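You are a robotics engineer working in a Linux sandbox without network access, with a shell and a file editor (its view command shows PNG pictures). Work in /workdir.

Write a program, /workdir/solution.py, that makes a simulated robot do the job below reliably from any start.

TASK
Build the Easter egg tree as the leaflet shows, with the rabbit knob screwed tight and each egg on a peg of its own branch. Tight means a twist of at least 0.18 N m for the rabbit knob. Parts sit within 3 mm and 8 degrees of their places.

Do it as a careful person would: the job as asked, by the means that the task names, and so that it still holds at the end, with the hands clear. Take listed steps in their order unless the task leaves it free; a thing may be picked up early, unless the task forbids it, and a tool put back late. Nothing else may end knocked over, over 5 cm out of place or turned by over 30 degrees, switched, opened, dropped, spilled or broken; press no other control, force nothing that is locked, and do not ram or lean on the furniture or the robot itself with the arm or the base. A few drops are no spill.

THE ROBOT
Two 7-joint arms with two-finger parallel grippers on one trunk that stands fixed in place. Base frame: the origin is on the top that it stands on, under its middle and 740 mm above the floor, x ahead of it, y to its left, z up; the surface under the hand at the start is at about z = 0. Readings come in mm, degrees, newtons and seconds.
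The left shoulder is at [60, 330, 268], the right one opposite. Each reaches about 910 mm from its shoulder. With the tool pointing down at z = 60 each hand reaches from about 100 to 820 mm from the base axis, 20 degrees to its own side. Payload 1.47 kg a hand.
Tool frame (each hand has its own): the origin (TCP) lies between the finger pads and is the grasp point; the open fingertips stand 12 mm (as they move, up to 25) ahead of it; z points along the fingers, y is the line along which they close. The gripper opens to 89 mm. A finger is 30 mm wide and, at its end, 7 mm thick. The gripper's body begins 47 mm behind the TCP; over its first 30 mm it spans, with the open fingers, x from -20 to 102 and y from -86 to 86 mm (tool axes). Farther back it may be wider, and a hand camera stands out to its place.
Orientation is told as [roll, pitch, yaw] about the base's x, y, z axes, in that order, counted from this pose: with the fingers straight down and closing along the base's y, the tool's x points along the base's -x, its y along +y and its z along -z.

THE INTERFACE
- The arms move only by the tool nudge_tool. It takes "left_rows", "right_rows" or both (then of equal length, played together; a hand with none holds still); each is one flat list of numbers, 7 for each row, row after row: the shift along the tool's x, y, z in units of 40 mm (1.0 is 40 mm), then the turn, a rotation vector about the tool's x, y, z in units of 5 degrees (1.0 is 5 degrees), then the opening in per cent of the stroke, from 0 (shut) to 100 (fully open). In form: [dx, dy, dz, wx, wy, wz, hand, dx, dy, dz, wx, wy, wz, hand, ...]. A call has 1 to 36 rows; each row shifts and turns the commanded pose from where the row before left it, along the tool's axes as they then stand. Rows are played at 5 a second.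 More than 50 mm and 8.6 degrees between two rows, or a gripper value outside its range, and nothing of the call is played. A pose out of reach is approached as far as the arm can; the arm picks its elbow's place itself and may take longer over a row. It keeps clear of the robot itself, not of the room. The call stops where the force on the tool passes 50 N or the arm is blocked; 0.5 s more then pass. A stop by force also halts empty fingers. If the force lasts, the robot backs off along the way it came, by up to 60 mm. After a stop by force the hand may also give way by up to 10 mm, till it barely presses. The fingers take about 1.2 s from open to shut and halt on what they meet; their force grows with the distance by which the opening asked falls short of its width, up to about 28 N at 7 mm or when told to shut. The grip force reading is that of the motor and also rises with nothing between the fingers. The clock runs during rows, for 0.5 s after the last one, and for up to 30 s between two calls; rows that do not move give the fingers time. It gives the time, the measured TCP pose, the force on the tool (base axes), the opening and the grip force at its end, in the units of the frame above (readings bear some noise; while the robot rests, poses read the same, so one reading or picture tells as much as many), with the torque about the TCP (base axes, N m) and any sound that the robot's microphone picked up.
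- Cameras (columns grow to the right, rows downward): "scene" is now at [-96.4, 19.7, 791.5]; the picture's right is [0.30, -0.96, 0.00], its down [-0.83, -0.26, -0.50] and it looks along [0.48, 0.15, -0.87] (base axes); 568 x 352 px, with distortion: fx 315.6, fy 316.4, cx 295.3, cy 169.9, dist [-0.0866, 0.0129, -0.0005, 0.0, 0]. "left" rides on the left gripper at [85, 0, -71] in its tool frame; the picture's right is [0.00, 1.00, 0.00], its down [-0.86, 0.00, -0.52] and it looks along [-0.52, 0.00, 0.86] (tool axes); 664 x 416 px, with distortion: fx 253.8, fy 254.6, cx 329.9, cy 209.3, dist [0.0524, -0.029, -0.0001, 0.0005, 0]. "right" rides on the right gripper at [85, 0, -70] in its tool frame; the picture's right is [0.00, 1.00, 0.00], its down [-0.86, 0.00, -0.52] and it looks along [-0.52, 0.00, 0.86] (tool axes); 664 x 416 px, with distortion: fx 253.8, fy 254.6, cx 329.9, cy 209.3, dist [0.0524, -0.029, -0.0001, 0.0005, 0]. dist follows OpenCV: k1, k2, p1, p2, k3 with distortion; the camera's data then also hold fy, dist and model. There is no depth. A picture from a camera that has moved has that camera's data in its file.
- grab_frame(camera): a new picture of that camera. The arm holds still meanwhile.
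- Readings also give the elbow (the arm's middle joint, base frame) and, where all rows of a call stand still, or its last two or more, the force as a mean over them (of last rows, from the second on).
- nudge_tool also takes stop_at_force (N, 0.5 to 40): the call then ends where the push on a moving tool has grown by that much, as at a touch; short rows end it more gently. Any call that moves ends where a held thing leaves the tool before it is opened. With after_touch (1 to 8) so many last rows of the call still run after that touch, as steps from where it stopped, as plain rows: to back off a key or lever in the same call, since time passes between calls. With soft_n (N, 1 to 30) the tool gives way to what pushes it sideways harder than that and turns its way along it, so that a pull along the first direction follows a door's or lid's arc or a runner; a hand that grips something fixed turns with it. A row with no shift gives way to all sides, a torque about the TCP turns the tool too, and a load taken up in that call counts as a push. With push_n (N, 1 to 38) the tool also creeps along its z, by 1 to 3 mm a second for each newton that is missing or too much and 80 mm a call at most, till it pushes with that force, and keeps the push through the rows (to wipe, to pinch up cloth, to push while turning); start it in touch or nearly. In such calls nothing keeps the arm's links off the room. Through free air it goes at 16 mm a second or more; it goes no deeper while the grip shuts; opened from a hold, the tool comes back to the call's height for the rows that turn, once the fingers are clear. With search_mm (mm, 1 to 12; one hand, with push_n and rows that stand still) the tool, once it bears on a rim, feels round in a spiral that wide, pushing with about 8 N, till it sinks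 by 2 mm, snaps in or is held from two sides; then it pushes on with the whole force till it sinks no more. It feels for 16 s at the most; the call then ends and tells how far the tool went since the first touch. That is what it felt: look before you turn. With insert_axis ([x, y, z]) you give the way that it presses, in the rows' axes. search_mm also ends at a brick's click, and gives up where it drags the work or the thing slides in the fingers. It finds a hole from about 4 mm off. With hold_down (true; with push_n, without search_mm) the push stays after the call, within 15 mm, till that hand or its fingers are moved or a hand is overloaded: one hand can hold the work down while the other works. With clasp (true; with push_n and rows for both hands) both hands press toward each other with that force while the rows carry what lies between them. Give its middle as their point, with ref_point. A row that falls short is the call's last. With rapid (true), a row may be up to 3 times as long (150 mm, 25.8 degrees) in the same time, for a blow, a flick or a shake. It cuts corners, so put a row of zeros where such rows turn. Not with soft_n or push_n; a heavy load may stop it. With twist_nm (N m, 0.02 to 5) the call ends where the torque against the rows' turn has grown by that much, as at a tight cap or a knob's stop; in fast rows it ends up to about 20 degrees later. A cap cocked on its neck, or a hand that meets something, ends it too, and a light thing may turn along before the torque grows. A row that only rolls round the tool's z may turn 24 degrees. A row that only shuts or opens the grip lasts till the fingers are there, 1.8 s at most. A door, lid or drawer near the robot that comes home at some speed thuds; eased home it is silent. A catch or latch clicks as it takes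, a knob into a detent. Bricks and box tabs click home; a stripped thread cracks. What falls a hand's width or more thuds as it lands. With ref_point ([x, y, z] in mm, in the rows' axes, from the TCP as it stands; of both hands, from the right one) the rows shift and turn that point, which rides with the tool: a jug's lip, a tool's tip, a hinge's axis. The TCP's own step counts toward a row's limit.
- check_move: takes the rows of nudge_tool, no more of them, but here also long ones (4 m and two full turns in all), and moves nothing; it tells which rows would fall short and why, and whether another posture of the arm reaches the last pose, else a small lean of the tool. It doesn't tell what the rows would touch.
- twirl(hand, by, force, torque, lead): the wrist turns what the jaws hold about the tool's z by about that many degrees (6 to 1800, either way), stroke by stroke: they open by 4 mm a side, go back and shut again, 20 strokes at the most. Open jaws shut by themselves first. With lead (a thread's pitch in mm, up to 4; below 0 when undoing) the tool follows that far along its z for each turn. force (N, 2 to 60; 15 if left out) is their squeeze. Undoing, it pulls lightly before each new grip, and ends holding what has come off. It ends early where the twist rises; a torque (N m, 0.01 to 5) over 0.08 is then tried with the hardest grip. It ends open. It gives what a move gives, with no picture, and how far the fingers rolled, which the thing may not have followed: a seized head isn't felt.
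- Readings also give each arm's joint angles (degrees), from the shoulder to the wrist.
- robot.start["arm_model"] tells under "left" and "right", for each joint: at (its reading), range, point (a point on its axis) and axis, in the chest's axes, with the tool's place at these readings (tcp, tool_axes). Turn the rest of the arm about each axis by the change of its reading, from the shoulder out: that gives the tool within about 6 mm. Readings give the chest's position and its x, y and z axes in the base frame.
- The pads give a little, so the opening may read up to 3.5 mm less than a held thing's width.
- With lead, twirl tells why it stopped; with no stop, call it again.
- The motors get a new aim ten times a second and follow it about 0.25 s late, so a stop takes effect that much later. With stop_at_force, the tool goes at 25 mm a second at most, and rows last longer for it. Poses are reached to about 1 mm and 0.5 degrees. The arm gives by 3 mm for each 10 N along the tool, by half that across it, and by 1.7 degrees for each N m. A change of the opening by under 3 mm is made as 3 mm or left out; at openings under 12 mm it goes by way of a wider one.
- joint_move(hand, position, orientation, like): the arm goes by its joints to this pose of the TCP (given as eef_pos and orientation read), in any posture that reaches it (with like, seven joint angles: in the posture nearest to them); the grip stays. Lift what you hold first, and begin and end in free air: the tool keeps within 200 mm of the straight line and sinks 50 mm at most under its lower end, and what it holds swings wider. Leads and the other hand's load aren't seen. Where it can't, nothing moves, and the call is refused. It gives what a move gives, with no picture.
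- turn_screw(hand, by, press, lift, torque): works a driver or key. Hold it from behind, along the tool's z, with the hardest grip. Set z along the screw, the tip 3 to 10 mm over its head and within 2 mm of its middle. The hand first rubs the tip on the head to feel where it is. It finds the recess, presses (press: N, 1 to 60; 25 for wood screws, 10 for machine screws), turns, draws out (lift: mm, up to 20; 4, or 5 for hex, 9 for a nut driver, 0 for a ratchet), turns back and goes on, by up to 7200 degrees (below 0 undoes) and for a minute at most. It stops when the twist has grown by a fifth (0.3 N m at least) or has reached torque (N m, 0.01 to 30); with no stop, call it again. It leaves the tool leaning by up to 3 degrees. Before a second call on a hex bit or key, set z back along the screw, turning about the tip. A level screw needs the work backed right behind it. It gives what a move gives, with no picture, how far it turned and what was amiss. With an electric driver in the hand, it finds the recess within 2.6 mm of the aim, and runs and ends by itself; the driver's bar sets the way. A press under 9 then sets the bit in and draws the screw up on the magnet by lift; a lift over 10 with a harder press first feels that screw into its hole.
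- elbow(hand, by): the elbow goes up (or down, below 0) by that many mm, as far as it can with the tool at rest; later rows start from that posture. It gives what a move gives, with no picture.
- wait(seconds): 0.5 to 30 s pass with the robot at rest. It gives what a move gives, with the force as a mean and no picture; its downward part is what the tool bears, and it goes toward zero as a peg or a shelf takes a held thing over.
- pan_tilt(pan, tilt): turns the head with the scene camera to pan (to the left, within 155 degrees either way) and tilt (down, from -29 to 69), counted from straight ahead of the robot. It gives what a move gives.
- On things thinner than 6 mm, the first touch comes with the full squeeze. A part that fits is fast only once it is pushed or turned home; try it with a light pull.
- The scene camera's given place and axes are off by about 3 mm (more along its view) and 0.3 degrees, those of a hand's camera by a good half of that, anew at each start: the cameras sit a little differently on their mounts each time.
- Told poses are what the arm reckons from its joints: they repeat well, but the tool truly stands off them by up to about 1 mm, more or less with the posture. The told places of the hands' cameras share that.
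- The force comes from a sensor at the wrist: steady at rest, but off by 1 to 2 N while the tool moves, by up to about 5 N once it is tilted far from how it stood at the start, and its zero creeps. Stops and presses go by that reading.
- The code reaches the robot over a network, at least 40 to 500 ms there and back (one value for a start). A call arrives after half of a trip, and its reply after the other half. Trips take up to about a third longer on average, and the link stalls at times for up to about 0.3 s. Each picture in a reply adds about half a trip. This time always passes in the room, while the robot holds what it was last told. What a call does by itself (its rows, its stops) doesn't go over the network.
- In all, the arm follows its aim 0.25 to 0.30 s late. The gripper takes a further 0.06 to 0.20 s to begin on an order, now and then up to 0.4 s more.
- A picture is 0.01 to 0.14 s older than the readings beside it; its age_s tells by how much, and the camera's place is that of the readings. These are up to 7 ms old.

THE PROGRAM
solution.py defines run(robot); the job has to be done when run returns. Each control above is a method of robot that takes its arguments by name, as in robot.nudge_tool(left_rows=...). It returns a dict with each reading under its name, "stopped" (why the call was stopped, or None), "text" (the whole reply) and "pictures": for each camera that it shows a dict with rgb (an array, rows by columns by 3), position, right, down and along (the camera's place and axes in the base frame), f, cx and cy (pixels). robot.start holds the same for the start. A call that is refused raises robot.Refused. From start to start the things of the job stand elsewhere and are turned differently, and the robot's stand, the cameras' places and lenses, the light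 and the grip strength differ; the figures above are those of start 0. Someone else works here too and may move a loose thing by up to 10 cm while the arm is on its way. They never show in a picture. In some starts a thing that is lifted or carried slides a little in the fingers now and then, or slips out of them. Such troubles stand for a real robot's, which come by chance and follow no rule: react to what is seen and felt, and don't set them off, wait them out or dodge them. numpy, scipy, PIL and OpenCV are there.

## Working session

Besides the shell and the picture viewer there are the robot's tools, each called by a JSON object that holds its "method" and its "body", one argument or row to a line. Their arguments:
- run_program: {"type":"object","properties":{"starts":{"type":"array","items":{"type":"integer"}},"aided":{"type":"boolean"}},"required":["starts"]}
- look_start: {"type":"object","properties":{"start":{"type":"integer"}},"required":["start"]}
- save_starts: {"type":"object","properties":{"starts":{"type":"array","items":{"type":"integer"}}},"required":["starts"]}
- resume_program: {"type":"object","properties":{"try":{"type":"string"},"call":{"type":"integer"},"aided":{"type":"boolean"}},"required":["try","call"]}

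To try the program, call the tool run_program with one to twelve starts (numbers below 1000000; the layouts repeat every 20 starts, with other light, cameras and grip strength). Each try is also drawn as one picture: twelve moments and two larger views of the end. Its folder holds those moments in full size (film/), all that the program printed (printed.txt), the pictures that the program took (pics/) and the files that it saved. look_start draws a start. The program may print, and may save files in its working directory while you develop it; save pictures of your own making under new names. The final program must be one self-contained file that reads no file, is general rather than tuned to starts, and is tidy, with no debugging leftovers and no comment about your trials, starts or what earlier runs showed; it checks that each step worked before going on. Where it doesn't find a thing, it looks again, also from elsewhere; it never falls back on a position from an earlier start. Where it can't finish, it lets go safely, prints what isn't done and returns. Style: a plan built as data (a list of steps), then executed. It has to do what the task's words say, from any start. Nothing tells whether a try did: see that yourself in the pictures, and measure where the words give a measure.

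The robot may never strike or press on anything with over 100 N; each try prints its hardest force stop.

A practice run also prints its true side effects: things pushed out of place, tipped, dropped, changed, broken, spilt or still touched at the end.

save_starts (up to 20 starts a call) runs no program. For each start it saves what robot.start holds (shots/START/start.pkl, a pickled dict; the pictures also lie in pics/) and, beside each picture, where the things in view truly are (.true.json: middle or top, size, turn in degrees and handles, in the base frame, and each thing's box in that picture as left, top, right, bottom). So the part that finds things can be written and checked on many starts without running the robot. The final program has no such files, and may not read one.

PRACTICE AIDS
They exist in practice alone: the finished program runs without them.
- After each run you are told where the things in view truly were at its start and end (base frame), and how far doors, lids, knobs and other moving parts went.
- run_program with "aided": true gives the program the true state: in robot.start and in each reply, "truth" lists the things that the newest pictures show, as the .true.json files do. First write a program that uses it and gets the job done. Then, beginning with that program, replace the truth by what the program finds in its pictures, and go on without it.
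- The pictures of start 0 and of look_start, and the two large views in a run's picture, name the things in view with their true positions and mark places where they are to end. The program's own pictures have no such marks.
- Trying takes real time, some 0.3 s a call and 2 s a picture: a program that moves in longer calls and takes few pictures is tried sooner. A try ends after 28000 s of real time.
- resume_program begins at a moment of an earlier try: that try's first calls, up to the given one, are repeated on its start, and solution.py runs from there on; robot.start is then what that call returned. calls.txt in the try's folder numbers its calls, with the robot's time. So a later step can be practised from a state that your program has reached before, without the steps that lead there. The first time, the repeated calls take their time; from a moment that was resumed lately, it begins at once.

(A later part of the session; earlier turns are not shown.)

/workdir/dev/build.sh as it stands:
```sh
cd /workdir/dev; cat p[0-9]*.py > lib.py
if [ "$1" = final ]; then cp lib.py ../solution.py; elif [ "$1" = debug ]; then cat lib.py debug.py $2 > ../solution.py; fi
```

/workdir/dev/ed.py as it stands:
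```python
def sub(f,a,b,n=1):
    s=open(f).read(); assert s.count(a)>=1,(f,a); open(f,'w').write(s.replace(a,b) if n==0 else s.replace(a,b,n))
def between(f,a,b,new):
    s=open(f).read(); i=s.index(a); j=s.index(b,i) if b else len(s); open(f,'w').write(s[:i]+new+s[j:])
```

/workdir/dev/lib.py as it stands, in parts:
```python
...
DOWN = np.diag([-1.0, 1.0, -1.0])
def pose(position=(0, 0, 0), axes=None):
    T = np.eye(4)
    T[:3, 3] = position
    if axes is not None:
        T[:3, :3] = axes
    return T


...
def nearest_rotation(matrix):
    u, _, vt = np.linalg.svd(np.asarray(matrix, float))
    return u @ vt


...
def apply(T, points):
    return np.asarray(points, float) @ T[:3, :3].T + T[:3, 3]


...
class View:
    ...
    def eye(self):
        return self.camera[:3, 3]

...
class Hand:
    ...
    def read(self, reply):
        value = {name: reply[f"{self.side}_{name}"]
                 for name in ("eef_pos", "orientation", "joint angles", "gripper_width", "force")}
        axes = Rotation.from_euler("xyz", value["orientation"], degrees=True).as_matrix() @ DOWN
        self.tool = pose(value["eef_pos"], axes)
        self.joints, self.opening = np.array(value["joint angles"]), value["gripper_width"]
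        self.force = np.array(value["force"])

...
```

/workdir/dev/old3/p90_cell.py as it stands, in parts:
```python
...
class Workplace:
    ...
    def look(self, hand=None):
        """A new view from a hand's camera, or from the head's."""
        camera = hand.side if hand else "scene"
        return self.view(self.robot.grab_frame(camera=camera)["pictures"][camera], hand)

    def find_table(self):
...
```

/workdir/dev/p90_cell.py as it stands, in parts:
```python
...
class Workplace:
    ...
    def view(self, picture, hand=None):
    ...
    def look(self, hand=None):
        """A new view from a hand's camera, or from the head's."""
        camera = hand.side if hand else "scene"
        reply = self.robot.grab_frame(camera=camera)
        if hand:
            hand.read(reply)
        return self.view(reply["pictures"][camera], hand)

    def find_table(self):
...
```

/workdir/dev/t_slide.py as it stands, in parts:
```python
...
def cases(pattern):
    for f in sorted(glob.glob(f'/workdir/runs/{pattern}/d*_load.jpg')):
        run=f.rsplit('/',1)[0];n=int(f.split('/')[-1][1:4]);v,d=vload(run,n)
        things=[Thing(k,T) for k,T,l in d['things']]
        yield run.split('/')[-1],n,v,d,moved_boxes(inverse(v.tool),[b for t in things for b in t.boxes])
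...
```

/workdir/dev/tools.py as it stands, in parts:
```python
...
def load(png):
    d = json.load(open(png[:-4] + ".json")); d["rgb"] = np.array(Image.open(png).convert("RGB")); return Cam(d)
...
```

{"method": "run_program", "body": {
  "starts": [22,25,26,27,29,30],
  "aided": true
}}

```text
start 22: the program crashed; ended at 17 s after 7 calls; force stops 0; side effects: none; picture: runs/022_start22/film.png
truly, at the start (base frame, mm): egg tree foot middle [329.0, 10.0, 105.0], turned -90.0 degrees; longest branch middle [280.0, 266.0, 13.0], turned -2.0 degrees; wooden bead middle [186.0, 76.0, 17.0], turned -134.0 degrees; pink peg egg middle [410.0, -136.0, 25.0], turned 0.0 degrees; pink peg egg middle [329.0, -325.0, 25.0], turned 124.0 degrees; long branch middle [436.0, 422.0, 13.0], turned -4.0 degrees; wooden bead middle [121.0, -211.0, 17.0], turned 147.0 degrees; blue peg egg middle [445.0, -309.0, 25.0], turned -88.0 degrees; blue peg egg middle [181.0, -316.0, 25.0], turned -95.0 degrees; short branch middle [312.0, 163.0, 13.0], turned 9.0 degrees; wooden bead middle [266.0, -393.0, 17.0], turned 71.0 degrees; yellow peg egg middle [521.0, -259.0, 25.0], turned -37.0 degrees; yellow peg egg middle [220.0, -39.0, 25.0], turned 15.0 degrees; shortest branch middle [212.0, 419.0, 13.0], turned 95.0 degrees; purple peg egg middle [606.0, -315.0, 25.0], turned -154.0 degrees; purple peg egg middle [129.0, -93.0, 25.0], turned -162.0 degrees
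truly, at the end (base frame, mm): egg tree foot middle [329.0, 10.0, 105.0], turned -90.0 degrees; longest branch middle [280.0, 266.0, 13.0], turned -2.0 degrees; wooden bead middle [186.0, 76.0, 17.0], turned -134.0 degrees; pink peg egg middle [410.0, -136.0, 25.0], turned 0.0 degrees; pink peg egg middle [329.0, -325.0, 25.0], turned 124.0 degrees; long branch middle [436.0, 422.0, 13.0], turned -4.0 degrees; wooden bead middle [121.0, -211.0, 17.0], turned 147.0 degrees; blue peg egg middle [445.0, -309.0, 25.0], turned -88.0 degrees; blue peg egg middle [181.0, -316.0, 25.0], turned -95.0 degrees; short branch middle [312.0, 163.0, 13.0], turned 9.0 degrees; wooden bead middle [266.0, -393.0, 17.0], turned 71.0 degrees; yellow peg egg middle [521.0, -259.0, 25.0], turned -37.0 degrees; yellow peg egg middle [220.0, -39.0, 25.0], turned 15.0 degrees; shortest branch middle [212.0, 419.0, 13.0], turned 95.0 degrees; purple peg egg middle [606.0, -315.0, 25.0], turned -154.0 degrees; purple peg egg middle [129.0, -93.0, 25.0], turned -162.0 degrees

0 steps done; t=17 cpu=4
Traceback (most recent call last):
  File "solution.py", line 2147, in run
    with contextlib.redirect_stdout(f): _run(_Spy(robot))
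                                        ~~~~^^^^^^^^^^^^^
  File "solution.py", line 2023, in run
    not_done = builder.carry_out()
  File "solution.py", line 1999, in carry_out
    getattr(self, step.action)(step.place)
    ~~~~~~~~~~~~~~~~~~~~~~~~~~^^^^^^^^^^^^
  File "solution.py", line 1930, in survey
    while self.missing() and (view := next(views, None)):
                                      ~~~~^^^^^^^^^^^^^
  File "solution.py", line 1595, in viewpoints
    yield self.look(hand)
          ~~~~~~~~~^^^^^^
  File "solution.py", line 2059, in g
    r = f(*a, **k)
  File "solution.py", line 1562, in look
    hand.read(reply)
    ~~~~~~~~~^^^^^^^
  File "solution.py", line 1043, in read
    value = {name: reply[f"{self.side}_{name}"]
                   ~~~~~^^^^^^^^^^^^^^^^^^^^^^^
KeyError: 'left_eef_pos'

start 25: the program crashed; ended at 20 s after 7 calls; force stops 0; side effects: none; picture: runs/022_start25/film.png
truly, at the start (base frame, mm): egg tree foot middle [391.0, 117.0, 105.0], turned -71.0 degrees; longest branch middle [389.0, 262.0, 13.0], turned 0.0 degrees; wooden bead middle [309.0, -382.0, 17.0], turned -91.0 degrees; pink peg egg middle [368.0, -209.0, 25.0], turned 2.0 degrees; pink peg egg middle [303.0, -133.0, 25.0], turned 24.0 degrees; long branch middle [372.0, 437.0, 13.0], turned -162.0 degrees; wooden bead middle [279.0, -58.0, 17.0], turned -95.0 degrees; blue peg egg middle [364.0, -275.0, 25.0], turned 115.0 degrees; blue peg egg middle [166.0, -216.0, 25.0], turned -112.0 degrees; short branch middle [241.0, 68.0, 13.0], turned -102.0 degrees; wooden bead middle [355.0, -40.0, 17.0], turned 18.0 degrees; yellow peg egg middle [381.0, -476.0, 25.0], turned 142.0 degrees; yellow peg egg middle [273.0, -199.0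, 25.0], turned 94.0 degrees; shortest branch middle [434.0, 318.0, 13.0], turned -168.0 degrees; purple peg egg middle [579.0, -351.0, 25.0], turned -123.0 degrees; purple peg egg middle [445.0, -299.0, 25.0], turned -10.0 degrees
truly, at the end (base frame, mm): egg tree foot middle [391.0, 117.0, 105.0], turned -71.0 degrees; longest branch middle [389.0, 262.0, 13.0], turned 0.0 degrees; wooden bead middle [309.0, -382.0, 17.0], turned -91.0 degrees; pink peg egg middle [368.0, -209.0, 25.0], turned 2.0 degrees; pink peg egg middle [303.0, -133.0, 25.0], turned 24.0 degrees; long branch middle [372.0, 437.0, 13.0], turned -162.0 degrees; wooden bead middle [279.0, -58.0, 17.0], turned -95.0 degrees; blue peg egg middle [364.0, -275.0, 25.0], turned 115.0 degrees; blue peg egg middle [166.0, -216.0, 25.0], turned -112.0 degrees; short branch middle [241.0, 68.0, 13.0], turned -102.0 degrees; wooden bead middle [355.0, -40.0, 17.0], turned 18.0 degrees; yellow peg egg middle [381.0, -476.0, 25.0], turned 142.0 degrees; yellow peg egg middle [273.0, -199.0, 25.0], turned 94.0 degrees; shortest branch middle [434.0, 318.0, 13.0], turned -168.0 degrees; purple peg egg middle [579.0, -351.0, 25.0], turned -123.0 degrees; purple peg egg middle [445.0, -299.0, 25.0], turned -10.0 degrees

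3 steps done; t=20 cpu=4
Traceback (most recent call last):
  File "solution.py", line 2147, in run
    with contextlib.redirect_stdout(f): _run(_Spy(robot))
                                        ~~~~^^^^^^^^^^^^^
  File "solution.py", line 2023, in run
    not_done = builder.carry_out()
  File "solution.py", line 1999, in carry_out
    getattr(self, step.action)(step.place)
    ~~~~~~~~~~~~~~~~~~~~~~~~~~^^^^^^^^^^^^
  File "solution.py", line 2059, in g
    r = f(*a, **k)
  File "solution.py", line 1950, in thread
    self.put_on(place, POST_TOP - place.height, (4, 7))
    ~~~~~~~~~~~^^^^^^^^^^^^^^^^^^^^^^^^^^^^^^^^^^^^^^^^
  File "solution.py", line 1893, in put_on
    self.leave(self.bring_home(place, mouth, forces)[0], place)
               ~~~~~~~~~~~~~~~^^^^^^^^^^^^^^^^^^^^^^
  File "solution.py", line 1874, in bring_home
    hand = self.fetch(place.kind, self.table.target(place), tip + HOVER)
  File "solution.py", line 1763, in fetch
    self.pick(move)
    ~~~~~~~~~^^^^^^
  File "solution.py", line 1690, in pick
    shown = self.table.observe(self.look(hand), thing.middle, 220)
                               ~~~~~~~~~^^^^^^
  File "solution.py", line 2059, in g
    r = f(*a, **k)
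  File "solution.py", line 1562, in look
    hand.read(reply)
    ~~~~~~~~~^^^^^^^
  File "solution.py", line 1043, in read
    value = {name: reply[f"{self.side}_{name}"]
                   ~~~~~^^^^^^^^^^^^^^^^^^^^^^^
KeyError: 'left_eef_pos'

start 26: the program crashed; ended at 18 s after 7 calls; force stops 0; side effects: none; picture: runs/022_start26/film.png
truly, at the start (base frame, mm): egg tree foot middle [374.0, 71.0, 105.0], turned -81.0 degrees; longest branch middle [394.0, 310.0, 13.0], turned -1.0 degrees; wooden bead middle [236.0, 66.0, 17.0], turned 51.0 degrees; pink peg egg middle [356.0, -156.0, 25.0], turned 85.0 degrees; pink peg egg middle [455.0, -331.0, 25.0], turned -23.0 degrees; long branch middle [410.0, 483.0, 13.0], turned 170.0 degrees; wooden bead middle [316.0, -244.0, 17.0], turned -176.0 degrees; blue peg egg middle [482.0, -193.0, 25.0], turned -82.0 degrees; blue peg egg middle [560.0, -253.0, 25.0], turned 24.0 degrees; short branch middle [162.0, 182.0, 13.0], turned 144.0 degrees; wooden bead middle [488.0, -24.0, 17.0], turned -98.0 degrees; yellow peg egg middle [417.0, -249.0, 25.0], turned -131.0 degrees; yellow peg egg middle [464.0, -93.0, 25.0], turned 46.0 degrees; shortest branch middle [372.0, 388.0, 13.0], turned -173.0 degrees; purple peg egg middle [205.0, -206.0, 25.0], turned -69.0 degrees; purple peg egg middle [559.0, -319.0, 25.0], turned 108.0 degrees
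truly, at the end (base frame, mm): egg tree foot middle [374.0, 71.0, 105.0], turned -81.0 degrees; longest branch middle [394.0, 310.0, 13.0], turned -1.0 degrees; wooden bead middle [236.0, 66.0, 17.0], turned 51.0 degrees; pink peg egg middle [356.0, -156.0, 25.0], turned 85.0 degrees; pink peg egg middle [455.0, -331.0, 25.0], turned -23.0 degrees; long branch middle [410.0, 483.0, 13.0], turned 170.0 degrees; wooden bead middle [316.0, -244.0, 17.0], turned -176.0 degrees; blue peg egg middle [482.0, -193.0, 25.0], turned -82.0 degrees; blue peg egg middle [560.0, -253.0, 25.0], turned 24.0 degrees; short branch middle [162.0, 182.0, 13.0], turned 144.0 degrees; wooden bead middle [488.0, -24.0, 17.0], turned -98.0 degrees; yellow peg egg middle [417.0, -249.0, 25.0], turned -131.0 degrees; yellow peg egg middle [464.0, -93.0, 25.0], turned 46.0 degrees; shortest branch middle [372.0, 388.0, 13.0], turned -173.0 degrees; purple peg egg middle [205.0, -206.0, 25.0], turned -69.0 degrees; purple peg egg middle [559.0, -319.0, 25.0], turned 108.0 degrees

0 steps done; t=17 cpu=3
Traceback (most recent call last):
  File "solution.py", line 2147, in run
    with contextlib.redirect_stdout(f): _run(_Spy(robot))
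                                        ~~~~^^^^^^^^^^^^^
  File "solution.py", line 2023, in run
    not_done = builder.carry_out()
  File "solution.py", line 1999, in carry_out
    getattr(self, step.action)(step.place)
    ~~~~~~~~~~~~~~~~~~~~~~~~~~^^^^^^^^^^^^
  File "solution.py", line 1930, in survey
    while self.missing() and (view := next(views, None)):
                                      ~~~~^^^^^^^^^^^^^
  File "solution.py", line 1595, in viewpoints
    yield self.look(hand)
          ~~~~~~~~~^^^^^^
  File "solution.py", line 2059, in g
    r = f(*a, **k)
  File "solution.py", line 1562, in look
    hand.read(reply)
    ~~~~~~~~~^^^^^^^
  File "solution.py", line 1043, in read
    value = {name: reply[f"{self.side}_{name}"]
                   ~~~~~^^^^^^^^^^^^^^^^^^^^^^^
KeyError: 'left_eef_pos'

start 27: the program crashed; ended at 26 s after 9 calls; force stops 0; side effects: none; picture: runs/022_start27/film.png
truly, at the start (base frame, mm): egg tree foot middle [375.0, 107.0, 105.0], turned -81.0 degrees; longest branch middle [315.0, 308.0, 13.0], turned 1.0 degrees; wooden bead middle [506.0, -349.0, 17.0], turned -174.0 degrees; pink peg egg middle [233.0, -39.0, 25.0], turned 172.0 degrees; pink peg egg middle [292.0, -78.0, 25.0], turned -102.0 degrees; long branch middle [547.0, 393.0, 13.0], turned 172.0 degrees; wooden bead middle [500.0, 139.0, 17.0], turned 169.0 degrees; blue peg egg middle [610.0, -354.0, 25.0], turned -2.0 degrees; blue peg egg middle [220.0, -179.0, 25.0], turned -61.0 degrees; short branch middle [412.0, 252.0, 13.0], turned -1.0 degrees; wooden bead middle [380.0, -79.0, 17.0], turned -123.0 degrees; yellow peg egg middle [384.0, -242.0, 25.0], turned 105.0 degrees; yellow peg egg middle [385.0, -176.0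, 25.0], turned 7.0 degrees; shortest branch middle [498.0, 487.0, 13.0], turned -9.0 degrees; purple peg egg middle [620.0, -202.0, 25.0], turned 154.0 degrees; purple peg egg middle [222.0, -309.0, 25.0], turned 44.0 degrees
truly, at the end (base frame, mm): egg tree foot middle [375.0, 107.0, 105.0], turned -81.0 degrees; longest branch middle [315.0, 308.0, 13.0], turned 1.0 degrees; wooden bead middle [506.0, -349.0, 17.0], turned -174.0 degrees; pink peg egg middle [233.0, -39.0, 25.0], turned 172.0 degrees; pink peg egg middle [292.0, -78.0, 25.0], turned -102.0 degrees; long branch middle [547.0, 393.0, 13.0], turned 172.0 degrees; wooden bead middle [500.0, 139.0, 17.0], turned 169.0 degrees; blue peg egg middle [610.0, -354.0, 25.0], turned -2.0 degrees; blue peg egg middle [220.0, -179.0, 25.0], turned -61.0 degrees; short branch middle [412.0, 252.0, 13.0], turned -1.0 degrees; wooden bead middle [380.0, -79.0, 17.0], turned -123.0 degrees; yellow peg egg middle [384.0, -242.0, 25.0], turned 105.0 degrees; yellow peg egg middle [385.0, -176.0, 25.0], turned 7.0 degrees; shortest branch middle [498.0, 487.0, 13.0], turned -9.0 degrees; purple peg egg middle [620.0, -202.0, 25.0], turned 154.0 degrees; purple peg egg middle [222.0, -309.0, 25.0], turned 44.0 degrees

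2 steps done; t=25 cpu=4
Traceback (most recent call last):
  File "solution.py", line 2147, in run
    with contextlib.redirect_stdout(f): _run(_Spy(robot))
                                        ~~~~^^^^^^^^^^^^^
  File "solution.py", line 2023, in run
    not_done = builder.carry_out()
  File "solution.py", line 1999, in carry_out
    getattr(self, step.action)(step.place)
    ~~~~~~~~~~~~~~~~~~~~~~~~~~^^^^^^^^^^^^
  File "solution.py", line 2059, in g
    r = f(*a, **k)
  File "solution.py", line 1947, in make_room
    self.shift(move)
    ~~~~~~~~~~^^^^^^
  File "solution.py", line 1723, in shift
    self.pick(move)
    ~~~~~~~~~^^^^^^
  File "solution.py", line 1690, in pick
    shown = self.table.observe(self.look(hand), thing.middle, 220)
                               ~~~~~~~~~^^^^^^
  File "solution.py", line 2059, in g
    r = f(*a, **k)
  File "solution.py", line 1562, in look
    hand.read(reply)
    ~~~~~~~~~^^^^^^^
  File "solution.py", line 1043, in read
    value = {name: reply[f"{self.side}_{name}"]
                   ~~~~~^^^^^^^^^^^^^^^^^^^^^^^
KeyError: 'right_eef_pos'

start 29: the program crashed; ended at 23 s after 8 calls; force stops 0; side effects: none; picture: runs/022_start29/film.png
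truly, at the start (base frame, mm): egg tree foot middle [350.0, -34.0, 105.0], turned -89.0 degrees; longest branch middle [316.0, 200.0, 13.0], turned 5.0 degrees; wooden bead middle [228.0, -279.0, 17.0], turned 27.0 degrees; pink peg egg middle [499.0, -315.0, 25.0], turned 131.0 degrees; pink peg egg middle [335.0, -215.0, 25.0], turned 126.0 degrees; long branch middle [475.0, 408.0, 13.0], turned -35.0 degrees; wooden bead middle [432.0, -247.0, 17.0], turned -162.0 degrees; blue peg egg middle [150.0, -71.0, 25.0], turned 46.0 degrees; blue peg egg middle [261.0, -175.0, 25.0], turned 94.0 degrees; short branch middle [166.0, 49.0, 13.0], turned 28.0 degrees; wooden bead middle [462.0, -415.0, 17.0], turned 102.0 degrees; yellow peg egg middle [232.0, -86.0, 25.0], turned 54.0 degrees; yellow peg egg middle [382.0, -432.0, 25.0], turned 71.0 degrees; shortest branch middle [429.0, 270.0, 13.0], turned 176.0 degrees; purple peg egg middle [159.0, -333.0, 25.0], turned -158.0 degrees; purple peg egg middle [360.0, -338.0, 25.0], turned 77.0 degrees
truly, at the end (base frame, mm): egg tree foot middle [350.0, -34.0, 105.0], turned -89.0 degrees; longest branch middle [316.0, 200.0, 13.0], turned 5.0 degrees; wooden bead middle [228.0, -279.0, 17.0], turned 27.0 degrees; pink peg egg middle [499.0, -315.0, 25.0], turned 131.0 degrees; pink peg egg middle [335.0, -215.0, 25.0], turned 126.0 degrees; long branch middle [475.0, 408.0, 13.0], turned -35.0 degrees; wooden bead middle [432.0, -247.0, 17.0], turned -162.0 degrees; blue peg egg middle [150.0, -71.0, 25.0], turned 46.0 degrees; blue peg egg middle [261.0, -175.0, 25.0], turned 94.0 degrees; short branch middle [166.0, 49.0, 13.0], turned 28.0 degrees; wooden bead middle [462.0, -415.0, 17.0], turned 102.0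 degrees; yellow peg egg middle [232.0, -86.0, 25.0], turned 54.0 degrees; yellow peg egg middle [382.0, -432.0, 25.0], turned 71.0 degrees; shortest branch middle [429.0, 270.0, 13.0], turned 176.0 degrees; purple peg egg middle [159.0, -333.0, 25.0], turned -158.0 degrees; purple peg egg middle [360.0, -338.0, 25.0], turned 77.0 degrees

0 steps done; t=22 cpu=3
Traceback (most recent call last):
  File "solution.py", line 2147, in run
    with contextlib.redirect_stdout(f): _run(_Spy(robot))
                                        ~~~~^^^^^^^^^^^^^
  File "solution.py", line 2023, in run
    not_done = builder.carry_out()
  File "solution.py", line 1999, in carry_out
    getattr(self, step.action)(step.place)
    ~~~~~~~~~~~~~~~~~~~~~~~~~~^^^^^^^^^^^^
  File "solution.py", line 1930, in survey
    while self.missing() and (view := next(views, None)):
                                      ~~~~^^^^^^^^^^^^^
  File "solution.py", line 1595, in viewpoints
    yield self.look(hand)
          ~~~~~~~~~^^^^^^
  File "solution.py", line 2059, in g
    r = f(*a, **k)
  File "solution.py", line 1562, in look
    hand.read(reply)
    ~~~~~~~~~^^^^^^^
  File "solution.py", line 1043, in read
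    value = {name: reply[f"{self.side}_{name}"]
                   ~~~~~^^^^^^^^^^^^^^^^^^^^^^^
KeyError: 'left_eef_pos'

start 30: the program crashed; ended at 20 s after 8 calls; force stops 0; side effects: none; picture: runs/022_start30/film.png
truly, at the start (base frame, mm): egg tree foot middle [323.0, -6.0, 105.0], turned -89.0 degrees; longest branch middle [282.0, 257.0, 13.0], turned -2.0 degrees; wooden bead middle [432.0, -244.0, 17.0], turned -4.0 degrees; pink peg egg middle [115.0, -124.0, 25.0], turned -93.0 degrees; pink peg egg middle [255.0, -357.0, 25.0], turned 51.0 degrees; long branch middle [321.0, 482.0, 13.0], turned 107.0 degrees; wooden bead middle [115.0, -14.0, 17.0], turned 162.0 degrees; blue peg egg middle [238.0, -428.0, 25.0], turned 124.0 degrees; blue peg egg middle [418.0, -414.0, 25.0], turned 120.0 degrees; short branch middle [353.0, 180.0, 13.0], turned 0.0 degrees; wooden bead middle [43.0, -181.0, 17.0], turned 10.0 degrees; yellow peg egg middle [436.0, -103.0, 25.0], turned -20.0 degrees; yellow peg egg middle [357.0, -174.0, 25.0], turned -53.0 degrees; shortest branch middle [384.0, 312.0, 13.0], turned 0.0 degrees; purple peg egg middle [292.0, -198.0, 25.0], turned -77.0 degrees; purple peg egg middle [380.0, -314.0, 25.0], turned 21.0 degrees
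truly, at the end (base frame, mm): egg tree foot middle [323.0, -6.0, 105.0], turned -89.0 degrees; longest branch middle [282.0, 257.0, 13.0], turned -2.0 degrees; wooden bead middle [432.0, -244.0, 17.0], turned -4.0 degrees; pink peg egg middle [115.0, -124.0, 25.0], turned -93.0 degrees; pink peg egg middle [255.0, -357.0, 25.0], turned 51.0 degrees; long branch middle [321.0, 482.0, 13.0], turned 107.0 degrees; wooden bead middle [115.0, -14.0, 17.0], turned 162.0 degrees; blue peg egg middle [238.0, -428.0, 25.0], turned 124.0 degrees; blue peg egg middle [418.0, -414.0, 25.0], turned 120.0 degrees; short branch middle [353.0, 180.0, 13.0], turned 0.0 degrees; wooden bead middle [43.0, -181.0, 17.0], turned 10.0 degrees; yellow peg egg middle [436.0, -103.0, 25.0], turned -20.0 degrees; yellow peg egg middle [357.0, -174.0, 25.0], turned -53.0 degrees; shortest branch middle [384.0, 312.0, 13.0], turned 0.0 degrees; purple peg egg middle [292.0, -198.0, 25.0], turned -77.0 degrees; purple peg egg middle [380.0, -314.0, 25.0], turned 21.0 degrees

0 steps done; t=20 cpu=3
Traceback (most recent call last):
  File "solution.py", line 2147, in run
    with contextlib.redirect_stdout(f): _run(_Spy(robot))
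                                        ~~~~^^^^^^^^^^^^^
  File "solution.py", line 2023, in run
    not_done = builder.carry_out()
  File "solution.py", line 1999, in carry_out
    getattr(self, step.action)(step.place)
    ~~~~~~~~~~~~~~~~~~~~~~~~~~^^^^^^^^^^^^
  File "solution.py", line 1930, in survey
    while self.missing() and (view := next(views, None)):
                                      ~~~~^^^^^^^^^^^^^
  File "solution.py", line 1595, in viewpoints
    yield self.look(hand)
          ~~~~~~~~~^^^^^^
  File "solution.py", line 2059, in g
    r = f(*a, **k)
  File "solution.py", line 1562, in look
    hand.read(reply)
    ~~~~~~~~~^^^^^^^
  File "solution.py", line 1043, in read
    value = {name: reply[f"{self.side}_{name}"]
                   ~~~~~^^^^^^^^^^^^^^^^^^^^^^^
KeyError: 'left_eef_pos'
```

```bash
cd /workdir/dev; cat > t_x.py <<'EOF'
from t_slide import *
for run in sorted(glob.glob('/workdir/runs/021*')):
  for side in ('left','right'):
    A=[];b=[];rot=[];tags=[]
    for f in sorted(glob.glob(run+'/v*.pkl')):
        d=pickle.load(open(f,'rb'));n=int(f.split('/')[-1][1:4])
        if d['side']!=side: continue
        c=sorted(glob.glob(f'{run}/pics/*_{side}.json'))
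        js=min(((json.load(open(p)),p) for p in c if 'true' not in p),key=lambda jp:np.linalg.norm(np.array(jp[0]['position'])-d['camera'][:3,3])+abs(int(jp[1].split('/')[-1][:3])-n)*.3)[0]
        T=d['tool'];A.append(np.c_[T[:3,:3],np.eye(3)]);b.append(np.array(js['position'])-T[:3,3]);tags.append(n)
        rot.append(T[:3,:3].T@nearest_rotation([js[k] for k in ('right','down','along')]).T)
    if len(A)<6: continue
    x=np.linalg.lstsq(np.concatenate(A),np.concatenate(b),rcond=None)[0];r=(np.concatenate(A)@x-np.concatenate(b)).reshape(-1,3);e=np.linalg.norm(r,axis=1)
    a=[np.linalg.norm(Rotation.from_matrix(R@nearest_rotation(np.mean(rot,0)).T).as_rotvec(degrees=True)) for R in rot]
    print(run[-7:],side,x.round(1),'res med %.2f max %.2f @%d'%(np.median(e),e.max(),tags[e.argmax()]),'rot med %.2f max %.2f'%(np.median(a),max(a)))
EOF
python3 t_x.py
```

```text
start21 left [ 85.5   0.1 -71.1   0.1  -0.    0.4] res med 0.70 max 8.18 @164 rot med 0.08 max 1.01
start21 right [ 85.4  -0.3 -70.8   0.   -0.    0. ] res med 0.00 max 0.00 @92 rot med 0.00 max 0.00
start22 left [ 85.3  -0.5 -70.9   0.    0.   -0. ] res med 0.00 max 0.00 @10 rot med 0.00 max 0.00
start22 right [ 84.8  -0.3 -70.7   0.    0.    0. ] res med 0.00 max 0.00 @129 rot med 0.00 max 0.00
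start23 left [ 84.5  -1.  -70.   -0.3  -0.3   0.6] res med 0.26 max 4.32 @298 rot med 0.00 max 0.02
start23 right [ 84.4   0.2 -70.8  -0.    0.   -0. ] res med 0.00 max 0.00 @150 rot med 0.00 max 0.00
start24 left [ 84.7   1.1 -71.1   0.   -0.1  -0.1] res med 0.10 max 2.45 @354 rot med 0.01 max 0.39
start24 right [ 85.1   0.6 -71.1  -0.   -0.   -0. ] res med 0.00 max 0.00 @102 rot med 0.00 max 0.00
start28 left [ 84.7   0.8 -70.7  -0.    0.   -0.1] res med 0.14 max 5.08 @138 rot med 0.02 max 0.91
start28 right [ 85.    0.3 -71.    0.   -0.   -0. ] res med 0.00 max 0.00 @532 rot med 0.00 max 0.00
start31 left [ 85.3  -0.8 -70.9   0.   -0.    0. ] res med 0.07 max 2.14 @128 rot med 0.01 max 0.44
start31 right [ 84.9  -0.6 -71.1  -0.    0.    0. ] res med 0.00 max 0.00 @283 rot med 0.00 max 0.00
```

```bash
cd /workdir/dev; cat > t_x.py <<'EOF'
from t_slide import *
for run in sorted(glob.glob('/workdir/runs/021*')):
  last={};cases={'left':[],'right':[]};k=0
  pics=[p for p in sorted(glob.glob(f'{run}/pics/*.json')) if 'true' not in p and '/000_' not in p]
  for l in open(run+'/log.txt'):
    m=re.match(r'  #(\d+) t=\S+ (\w+) ([lr]) .*?p=(\[.*?\]) o=(\[.*?\])',l)
    if m and m.group(2)!='pan_t': last[m.group(3)]=(pose(eval(m.group(4)),Rotation.from_euler('xyz',eval(m.group(5)),degrees=True).as_matrix()@DOWN),m.group(2))
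    m=re.match(r'  #(\d+) picture (left|right)',l)
    if m:
        side=m.group(2);T,how=last[side[0]]
        js=min((json.load(open(p)) for p in pics if side in p),key=lambda j:np.linalg.norm(np.array(j['position'])-apply(T,(85,0,-71)))+np.linalg.norm(np.array(j['right'])-T[:3,1])*50)
        cases[side].append((T,js,m.group(1)+how))
  for side,c in cases.items():
    if len(c)<6: continue
    A=np.concatenate([np.c_[T[:3,:3],np.eye(3)] for T,j,t in c]);b=np.concatenate([np.array(j['position'])-T[:3,3] for T,j,t in c])
    x=np.linalg.lstsq(A,b,rcond=None)[0];e=np.linalg.norm((A@x-b).reshape(-1,3),axis=1)
    rot=[T[:3,:3].T@nearest_rotation([j[k] for k in ('right','down','along')]).T for T,j,t in c]
    a=[np.linalg.norm(Rotation.from_matrix(R@nearest_rotation(np.mean(rot,0)).T).as_rotvec(degrees=True)) for R in rot]
    print(run[-7:],side,len(c),x.round(1),'res med %.2f max %.2f @%s'%(np.median(e),e.max(),c[e.argmax()][2]),'rot med %.2f max %.2f'%(np.median(a),max(a)))
EOF
python3 t_x.py
```

```text
start21 left 13 [ 85.1  -0.1 -71.   -0.8  -0.1  -0.2] res med 0.25 max 0.50 @206nudge rot med 0.06 max 0.15
start21 right 39 [ 85.1   0.  -70.6  -0.4  -0.2   0.4] res med 0.26 max 0.44 @97nudge rot med 0.07 max 0.13
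start22 left 9 [ 85.   -0.1 -70.7  -0.1  -0.6   0.2] res med 0.20 max 0.51 @84nudge rot med 0.07 max 0.10
start22 right 13 [ 85.2   0.  -70.5   0.1  -0.4   0.5] res med 0.28 max 0.44 @124nudge rot med 0.06 max 0.08
start23 left 28 [ 85.1   0.  -70.8   0.8  -0.3   0.1] res med 0.26 max 0.47 @27nudge rot med 0.07 max 0.15
start23 right 23 [ 85.1  -0.  -70.7   0.5  -0.    0.3] res med 0.21 max 0.52 @118nudge rot med 0.09 max 0.19
start24 left 29 [ 85.    0.1 -70.7   0.2   0.9   0.2] res med 0.26 max 0.56 @60joint rot med 0.07 max 0.14
start24 right 27 [ 85.1  -0.  -70.5  -0.1   0.5   0.5] res med 0.22 max 0.56 @106nudge rot med 0.08 max 0.18
start28 left 56 [ 85.1  -0.  -70.5   0.4   0.7   0.3] res med 0.30 max 0.93 @31joint rot med 0.09 max 0.17
start28 right 23 [ 85.1   0.  -70.    0.1   0.5   1.1] res med 0.25 max 0.68 @10joint rot med 0.08 max 0.19
start31 left 36 [ 85.1   0.  -70.5  -0.   -0.7   0.3] res med 0.27 max 0.59 @7joint rot med 0.07 max 0.19
start31 right 19 [ 85.   -0.  -70.7   0.2  -0.4   0.3] res med 0.26 max 0.54 @277nudge rot med 0.07 max 0.13
```

```bash
cd /workdir/dev; cat > /tmp/e.py <<'EOF'
from ed import *
sub('p90_cell.py','''        reply = self.robot.grab_frame(camera=camera)
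        if hand:
            hand.read(reply)
        return self.view(reply["pictures"][camera], hand)
''','''        return self.view(self.robot.grab_frame(camera=camera)["pictures"][camera], hand)
''')
EOF
PYTHONPATH=. python3 /tmp/e.py; sh build.sh debug; rm -rf ../runs/022_*
```

```text
(no output)
```

{"method": "run_program", "body": {
  "starts": [22,25,26,27,29,30],
  "aided": true
}}

```text
start 22: the program ran to its end; ended at 228 s after 98 calls; force stops 0; side effects: none; picture: runs/023_start22/film.png
truly, at the start (base frame, mm): egg tree foot middle [329.0, 10.0, 105.0], turned -90.0 degrees; longest branch middle [280.0, 266.0, 13.0], turned -2.0 degrees; wooden bead middle [186.0, 76.0, 17.0], turned -134.0 degrees; pink peg egg middle [410.0, -136.0, 25.0], turned 0.0 degrees; pink peg egg middle [329.0, -325.0, 25.0], turned 124.0 degrees; long branch middle [436.0, 422.0, 13.0], turned -4.0 degrees; wooden bead middle [121.0, -211.0, 17.0], turned 147.0 degrees; blue peg egg middle [445.0, -309.0, 25.0], turned -88.0 degrees; blue peg egg middle [181.0, -316.0, 25.0], turned -95.0 degrees; short branch middle [312.0, 163.0, 13.0], turned 9.0 degrees; wooden bead middle [266.0, -393.0, 17.0], turned 71.0 degrees; yellow peg egg middle [521.0, -259.0, 25.0], turned -37.0 degrees; yellow peg egg middle [220.0, -39.0, 25.0], turned 15.0 degrees; shortest branch middle [212.0, 419.0, 13.0], turned 95.0 degrees; purple peg egg middle [606.0, -315.0, 25.0], turned -154.0 degrees; purple peg egg middle [129.0, -93.0, 25.0], turned -162.0 degrees
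truly, at the end (base frame, mm): egg tree foot middle [331.0, 8.0, 105.0], turned -90.0 degrees; longest branch middle [331.0, 8.0, 53.0], turned 90.0 degrees; wooden bead middle [331.0, 9.0, 71.0], turned -117.0 degrees; pink peg egg middle [410.0, -136.0, 25.0], turned 0.0 degrees; pink peg egg middle [329.0, -325.0, 25.0], turned 124.0 degrees; long branch middle [331.0, 8.0, 101.0], turned 0.0 degrees; wooden bead middle [121.0, -211.0, 17.0], turned 147.0 degrees; blue peg egg middle [445.0, -309.0, 25.0], turned -88.0 degrees; blue peg egg middle [181.0, -316.0, 25.0], turned -95.0 degrees; short branch middle [312.0, 163.0, 13.0], turned 9.0 degrees; wooden bead middle [266.0, -393.0, 17.0], turned 71.0 degrees; yellow peg egg middle [521.0, -259.0, 25.0], turned -37.0 degrees; yellow peg egg middle [220.0, -39.0, 25.0], turned 15.0 degrees; shortest branch middle [212.0, 419.0, 13.0], turned 95.0 degrees; purple peg egg middle [606.0, -315.0, 25.0], turned -154.0 degrees; purple peg egg middle [129.0, -93.0, 25.0], turned -162.0 degrees
Setback in step 'thread long branch': the long branch has slid too far between the fingers
Setback in step 'thread long branch': there is no place to set the long branch down
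Setback in step 'thread long branch': there is no place to set the long branch down
Setback in step 'thread long branch': there is no place to set the long branch down
Setback in step 'thread long branch': there is no place to set the long branch down
Setback in step 'thread long branch': there is no place to set the long branch down
Setback in step 'thread long branch': there is no place to set the long branch down
Setback in step 'thread long branch': there is no place to set the long branch down
Setback in step 'thread long branch': there is no place to set the long branch down
While standing back: there is no place to set the long branch down
Not done: thread long branch; thread bead; thread short branch; thread bead; thread shortest branch; screw on rabbit knob; peg pink egg; peg pink egg; peg blue egg; peg blue egg; peg yellow egg; peg y
5 steps done; t=228 cpu=32

start 25: the program ran to its end; ended at 984 s after 340 calls; force stops 0; side effects: none; picture: runs/023_start25/film.png
truly, at the start (base frame, mm): egg tree foot middle [391.0, 117.0, 105.0], turned -71.0 degrees; longest branch middle [389.0, 262.0, 13.0], turned 0.0 degrees; wooden bead middle [309.0, -382.0, 17.0], turned -91.0 degrees; pink peg egg middle [368.0, -209.0, 25.0], turned 2.0 degrees; pink peg egg middle [303.0, -133.0, 25.0], turned 24.0 degrees; long branch middle [372.0, 437.0, 13.0], turned -162.0 degrees; wooden bead middle [279.0, -58.0, 17.0], turned -95.0 degrees; blue peg egg middle [364.0, -275.0, 25.0], turned 115.0 degrees; blue peg egg middle [166.0, -216.0, 25.0], turned -112.0 degrees; short branch middle [241.0, 68.0, 13.0], turned -102.0 degrees; wooden bead middle [355.0, -40.0, 17.0], turned 18.0 degrees; yellow peg egg middle [381.0, -476.0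, 25.0], turned 142.0 degrees; yellow peg egg middle [273.0, -199.0, 25.0], turned 94.0 degrees; shortest branch middle [434.0, 318.0, 13.0], turned -168.0 degrees; purple peg egg middle [579.0, -351.0, 25.0], turned -123.0 degrees; purple peg egg middle [445.0, -299.0, 25.0], turned -10.0 degrees
truly, at the end (base frame, mm): egg tree foot middle [392.0, 119.0, 105.0], turned -72.0 degrees; longest branch middle [392.0, 120.0, 52.0], turned -72.0 degrees; wooden bead middle [392.0, 120.0, 167.0], turned -29.0 degrees; pink peg egg middle [428.0, 10.0, 79.0], turned 20.0 degrees; pink peg egg middle [356.0, 229.0, 79.0], turned 73.0 degrees; long branch middle [392.0, 120.0, 100.0], turned -163.0 degrees; wooden bead middle [393.0, 119.0, 119.0], turned -63.0 degrees; blue peg egg middle [302.0, 92.0, 127.0], turned 133.0 degrees; blue peg egg middle [482.0, 148.0, 127.0], turned -64.0 degrees; short branch middle [392.0, 119.0, 148.0], turned -73.0 degrees; yellow peg egg middle [412.0, 52.0, 175.0], turned -146.0 degrees; yellow peg egg middle [372.0, 186.0, 175.0], turned 126.0 degrees; shortest branch middle [392.0, 119.0, 196.0], turned -164.0 degrees; purple peg egg middle [440.0, 133.0, 223.0], turned -77.0 degrees; purple peg egg middle [344.0, 104.0, 223.0], turned 41.0 degrees; rabbit knob middle [392.0, 119.0, 227.0], turned 44.0 degrees
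Setback in step 'screw on rabbit knob': no rabbit knob is in sight
20 steps done; t=983 cpu=39

start 26: the program ran to its end; ended at 1017 s after 358 calls; force stops 0; side effects: none; picture: runs/023_start26/film.png
truly, at the start (base frame, mm): egg tree foot middle [374.0, 71.0, 105.0], turned -81.0 degrees; longest branch middle [394.0, 310.0, 13.0], turned -1.0 degrees; wooden bead middle [236.0, 66.0, 17.0], turned 51.0 degrees; pink peg egg middle [356.0, -156.0, 25.0], turned 85.0 degrees; pink peg egg middle [455.0, -331.0, 25.0], turned -23.0 degrees; long branch middle [410.0, 483.0, 13.0], turned 170.0 degrees; wooden bead middle [316.0, -244.0, 17.0], turned -176.0 degrees; blue peg egg middle [482.0, -193.0, 25.0], turned -82.0 degrees; blue peg egg middle [560.0, -253.0, 25.0], turned 24.0 degrees; short branch middle [162.0, 182.0, 13.0], turned 144.0 degrees; wooden bead middle [488.0, -24.0, 17.0], turned -98.0 degrees; yellow peg egg middle [417.0, -249.0, 25.0], turned -131.0 degrees; yellow peg egg middle [464.0, -93.0, 25.0], turned 46.0 degrees; shortest branch middle [372.0, 388.0, 13.0], turned -173.0 degrees; purple peg egg middle [205.0, -206.0, 25.0], turned -69.0 degrees; purple peg egg middle [559.0, -319.0, 25.0], turned 108.0 degrees
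truly, at the end (base frame, mm): egg tree foot middle [375.0, 71.0, 105.0], turned -81.0 degrees; longest branch middle [375.0, 71.0, 52.0], turned -81.0 degrees; wooden bead middle [374.0, 71.0, 71.0], turned 59.0 degrees; pink peg egg middle [358.0, 184.0, 79.0], turned 123.0 degrees; pink peg egg middle [392.0, -43.0, 79.0], turned 16.0 degrees; long branch middle [375.0, 71.0, 100.0], turned -171.0 degrees; wooden bead middle [375.0, 71.0, 167.0], turned -153.0 degrees; blue peg egg middle [283.0, 58.0, 127.0], turned -43.0 degrees; blue peg egg middle [468.0, 86.0, 127.0], turned 77.0 degrees; short branch middle [375.0, 71.0, 148.0], turned 98.0 degrees; yellow peg egg middle [385.0, 1.0, 175.0], turned -124.0 degrees; yellow peg egg middle [365.0, 140.0, 175.0], turned 54.0 degrees; shortest branch middle [375.0, 71.0, 196.0], turned -173.0 degrees; purple peg egg middle [326.0, 65.0, 222.0], turned -29.0 degrees; purple peg egg middle [425.0, 78.0, 222.0], turned 145.0 degrees; rabbit knob middle [375.0, 71.0, 227.0], turned 143.0 degrees
Setback in step 'screw on rabbit knob': the rabbit knob is not where it was seen
20 steps done; t=1016 cpu=48

start 27: the program ran to its end; ended at 1115 s after 370 calls; force stops 0; side effects: none; picture: runs/023_start27/film.png
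truly, at the start (base frame, mm): egg tree foot middle [375.0, 107.0, 105.0], turned -81.0 degrees; longest branch middle [315.0, 308.0, 13.0], turned 1.0 degrees; wooden bead middle [506.0, -349.0, 17.0], turned -174.0 degrees; pink peg egg middle [233.0, -39.0, 25.0], turned 172.0 degrees; pink peg egg middle [292.0, -78.0, 25.0], turned -102.0 degrees; long branch middle [547.0, 393.0, 13.0], turned 172.0 degrees; wooden bead middle [500.0, 139.0, 17.0], turned 169.0 degrees; blue peg egg middle [610.0, -354.0, 25.0], turned -2.0 degrees; blue peg egg middle [220.0, -179.0, 25.0], turned -61.0 degrees; short branch middle [412.0, 252.0, 13.0], turned -1.0 degrees; wooden bead middle [380.0, -79.0, 17.0], turned -123.0 degrees; yellow peg egg middle [384.0, -242.0, 25.0], turned 105.0 degrees; yellow peg egg middle [385.0, -176.0, 25.0], turned 7.0 degrees; shortest branch middle [498.0, 487.0, 13.0], turned -9.0 degrees; purple peg egg middle [620.0, -202.0, 25.0], turned 154.0 degrees; purple peg egg middle [222.0, -309.0, 25.0], turned 44.0 degrees
truly, at the end (base frame, mm): egg tree foot middle [375.0, 107.0, 105.0], turned -81.0 degrees; longest branch middle [374.0, 107.0, 52.0], turned -81.0 degrees; wooden bead middle [375.0, 108.0, 167.0], turned -122.0 degrees; pink peg egg middle [357.0, 221.0, 79.0], turned -132.0 degrees; pink peg egg middle [391.0, -7.0, 79.0], turned -94.0 degrees; long branch middle [375.0, 108.0, 100.0], turned -172.0 degrees; wooden bead middle [374.0, 107.0, 71.0], turned -139.0 degrees; blue peg egg middle [468.0, 121.0, 127.0], turned 52.0 degrees; blue peg egg middle [281.0, 94.0, 127.0], turned -22.0 degrees; short branch middle [375.0, 107.0, 148.0], turned -83.0 degrees; wooden bead middle [375.0, 106.0, 119.0], turned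 -122.0 degrees; yellow peg egg middle [383.0, 37.0, 175.0], turned 127.0 degrees; yellow peg egg middle [366.0, 177.0, 175.0], turned 29.0 degrees; shortest branch middle [375.0, 107.0, 196.0], turned 6.0 degrees; purple peg egg middle [326.0, 102.0, 222.0], turned -122.0 degrees; purple peg egg middle [425.0, 112.0, 222.0], turned 95.0 degrees
Setback in step 'make room': the rabbit knob is not where it was seen
20 steps done; t=1115 cpu=48

start 29: the program ran to its end; ended at 1261 s after 399 calls; force stops 0; side effects: none; picture: runs/023_start29/film.png
truly, at the start (base frame, mm): egg tree foot middle [350.0, -34.0, 105.0], turned -89.0 degrees; longest branch middle [316.0, 200.0, 13.0], turned 5.0 degrees; wooden bead middle [228.0, -279.0, 17.0], turned 27.0 degrees; pink peg egg middle [499.0, -315.0, 25.0], turned 131.0 degrees; pink peg egg middle [335.0, -215.0, 25.0], turned 126.0 degrees; long branch middle [475.0, 408.0, 13.0], turned -35.0 degrees; wooden bead middle [432.0, -247.0, 17.0], turned -162.0 degrees; blue peg egg middle [150.0, -71.0, 25.0], turned 46.0 degrees; blue peg egg middle [261.0, -175.0, 25.0], turned 94.0 degrees; short branch middle [166.0, 49.0, 13.0], turned 28.0 degrees; wooden bead middle [462.0, -415.0, 17.0], turned 102.0 degrees; yellow peg egg middle [232.0, -86.0, 25.0], turned 54.0 degrees; yellow peg egg middle [382.0, -432.0, 25.0], turned 71.0 degrees; shortest branch middle [429.0, 270.0, 13.0], turned 176.0 degrees; purple peg egg middle [159.0, -333.0, 25.0], turned -158.0 degrees; purple peg egg middle [360.0, -338.0, 25.0], turned 77.0 degrees
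truly, at the end (base frame, mm): egg tree foot middle [349.0, -35.0, 105.0], turned -89.0 degrees; longest branch middle [349.0, -35.0, 52.0], turned 91.0 degrees; wooden bead middle [349.0, -35.0, 71.0], turned 103.0 degrees; pink peg egg middle [351.0, -150.0, 79.0], turned 162.0 degrees; pink peg egg middle [347.0, 80.0, 79.0], turned 173.0 degrees; long branch middle [349.0, -35.0, 100.0], turned 0.0 degrees; wooden bead middle [350.0, -35.0, 119.0], turned -163.0 degrees; blue peg egg middle [443.0, -36.0, 127.0], turned 76.0 degrees; blue peg egg middle [255.0, -35.0, 127.0], turned 94.0 degrees; short branch middle [349.0, -35.0, 148.0], turned 89.0 degrees; wooden bead middle [349.0, -35.0, 167.0], turned 160.0 degrees; yellow peg egg middle [349.0, -104.0, 174.0], turned 69.0 degrees; yellow peg egg middle [350.0, 36.0, 175.0], turned 146.0 degrees; shortest branch middle [349.0, -34.0, 196.0], turned 179.0 degrees; purple peg egg middle [400.0, -36.0, 222.0], turned -113.0 degrees; purple peg egg middle [299.0, -33.0, 222.0], turned 122.0 degrees
Setback in step 'thread shortest branch': the fingers did not close on the shortest branch
Setback in step 'peg purple egg': the left hand did not arrive: stopped in row 3 (left hand): the arm was blocked (arm near the robot's body); the commanded pose is now the measured one
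Setback in step 'peg purple egg': the right hand did not arrive: out of reach
20 steps done; t=1259 cpu=48

start 30: the program ran to its end; ended at 1046 s after 365 calls; force stops 0; side effects: none; picture: runs/023_start30/film.png
truly, at the start (base frame, mm): egg tree foot middle [323.0, -6.0, 105.0], turned -89.0 degrees; longest branch middle [282.0, 257.0, 13.0], turned -2.0 degrees; wooden bead middle [432.0, -244.0, 17.0], turned -4.0 degrees; pink peg egg middle [115.0, -124.0, 25.0], turned -93.0 degrees; pink peg egg middle [255.0, -357.0, 25.0], turned 51.0 degrees; long branch middle [321.0, 482.0, 13.0], turned 107.0 degrees; wooden bead middle [115.0, -14.0, 17.0], turned 162.0 degrees; blue peg egg middle [238.0, -428.0, 25.0], turned 124.0 degrees; blue peg egg middle [418.0, -414.0, 25.0], turned 120.0 degrees; short branch middle [353.0, 180.0, 13.0], turned 0.0 degrees; wooden bead middle [43.0, -181.0, 17.0], turned 10.0 degrees; yellow peg egg middle [436.0, -103.0, 25.0], turned -20.0 degrees; yellow peg egg middle [357.0, -174.0, 25.0], turned -53.0 degrees; shortest branch middle [384.0, 312.0, 13.0], turned 0.0 degrees; purple peg egg middle [292.0, -198.0, 25.0], turned -77.0 degrees; purple peg egg middle [380.0, -314.0, 25.0], turned 21.0 degrees
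truly, at the end (base frame, mm): egg tree foot middle [322.0, -7.0, 105.0], turned -90.0 degrees; longest branch middle [322.0, -7.0, 52.0], turned -90.0 degrees; pink peg egg middle [322.0, 108.0, 79.0], turned -34.0 degrees; pink peg egg middle [322.0, -122.0, 79.0], turned -87.0 degrees; long branch middle [322.0, -6.0, 100.0], turned 0.0 degrees; blue peg egg middle [415.0, -6.0, 127.0], turned -178.0 degrees; blue peg egg middle [229.0, -6.0, 127.0], turned -165.0 degrees; short branch middle [322.0, -7.0, 148.0], turned -91.0 degrees; wooden bead middle [322.0, -6.0, 167.0], turned 54.0 degrees; yellow peg egg middle [323.0, 63.0, 175.0], turned -5.0 degrees; yellow peg egg middle [322.0, -77.0, 175.0], turned -84.0 degrees; shortest branch middle [322.0, -6.0, 196.0], turned -1.0 degrees; purple peg egg middle [273.0, -6.0, 222.0], turned -31.0 degrees; purple peg egg middle [372.0, -8.0, 222.0], turned 66.0 degrees; rabbit knob middle [322.0, -7.0, 227.0], turned 0.0 degrees
Setback in step 'thread longest branch': the longest branch slipped out of the right hand
20 steps done; t=1046 cpu=51
```

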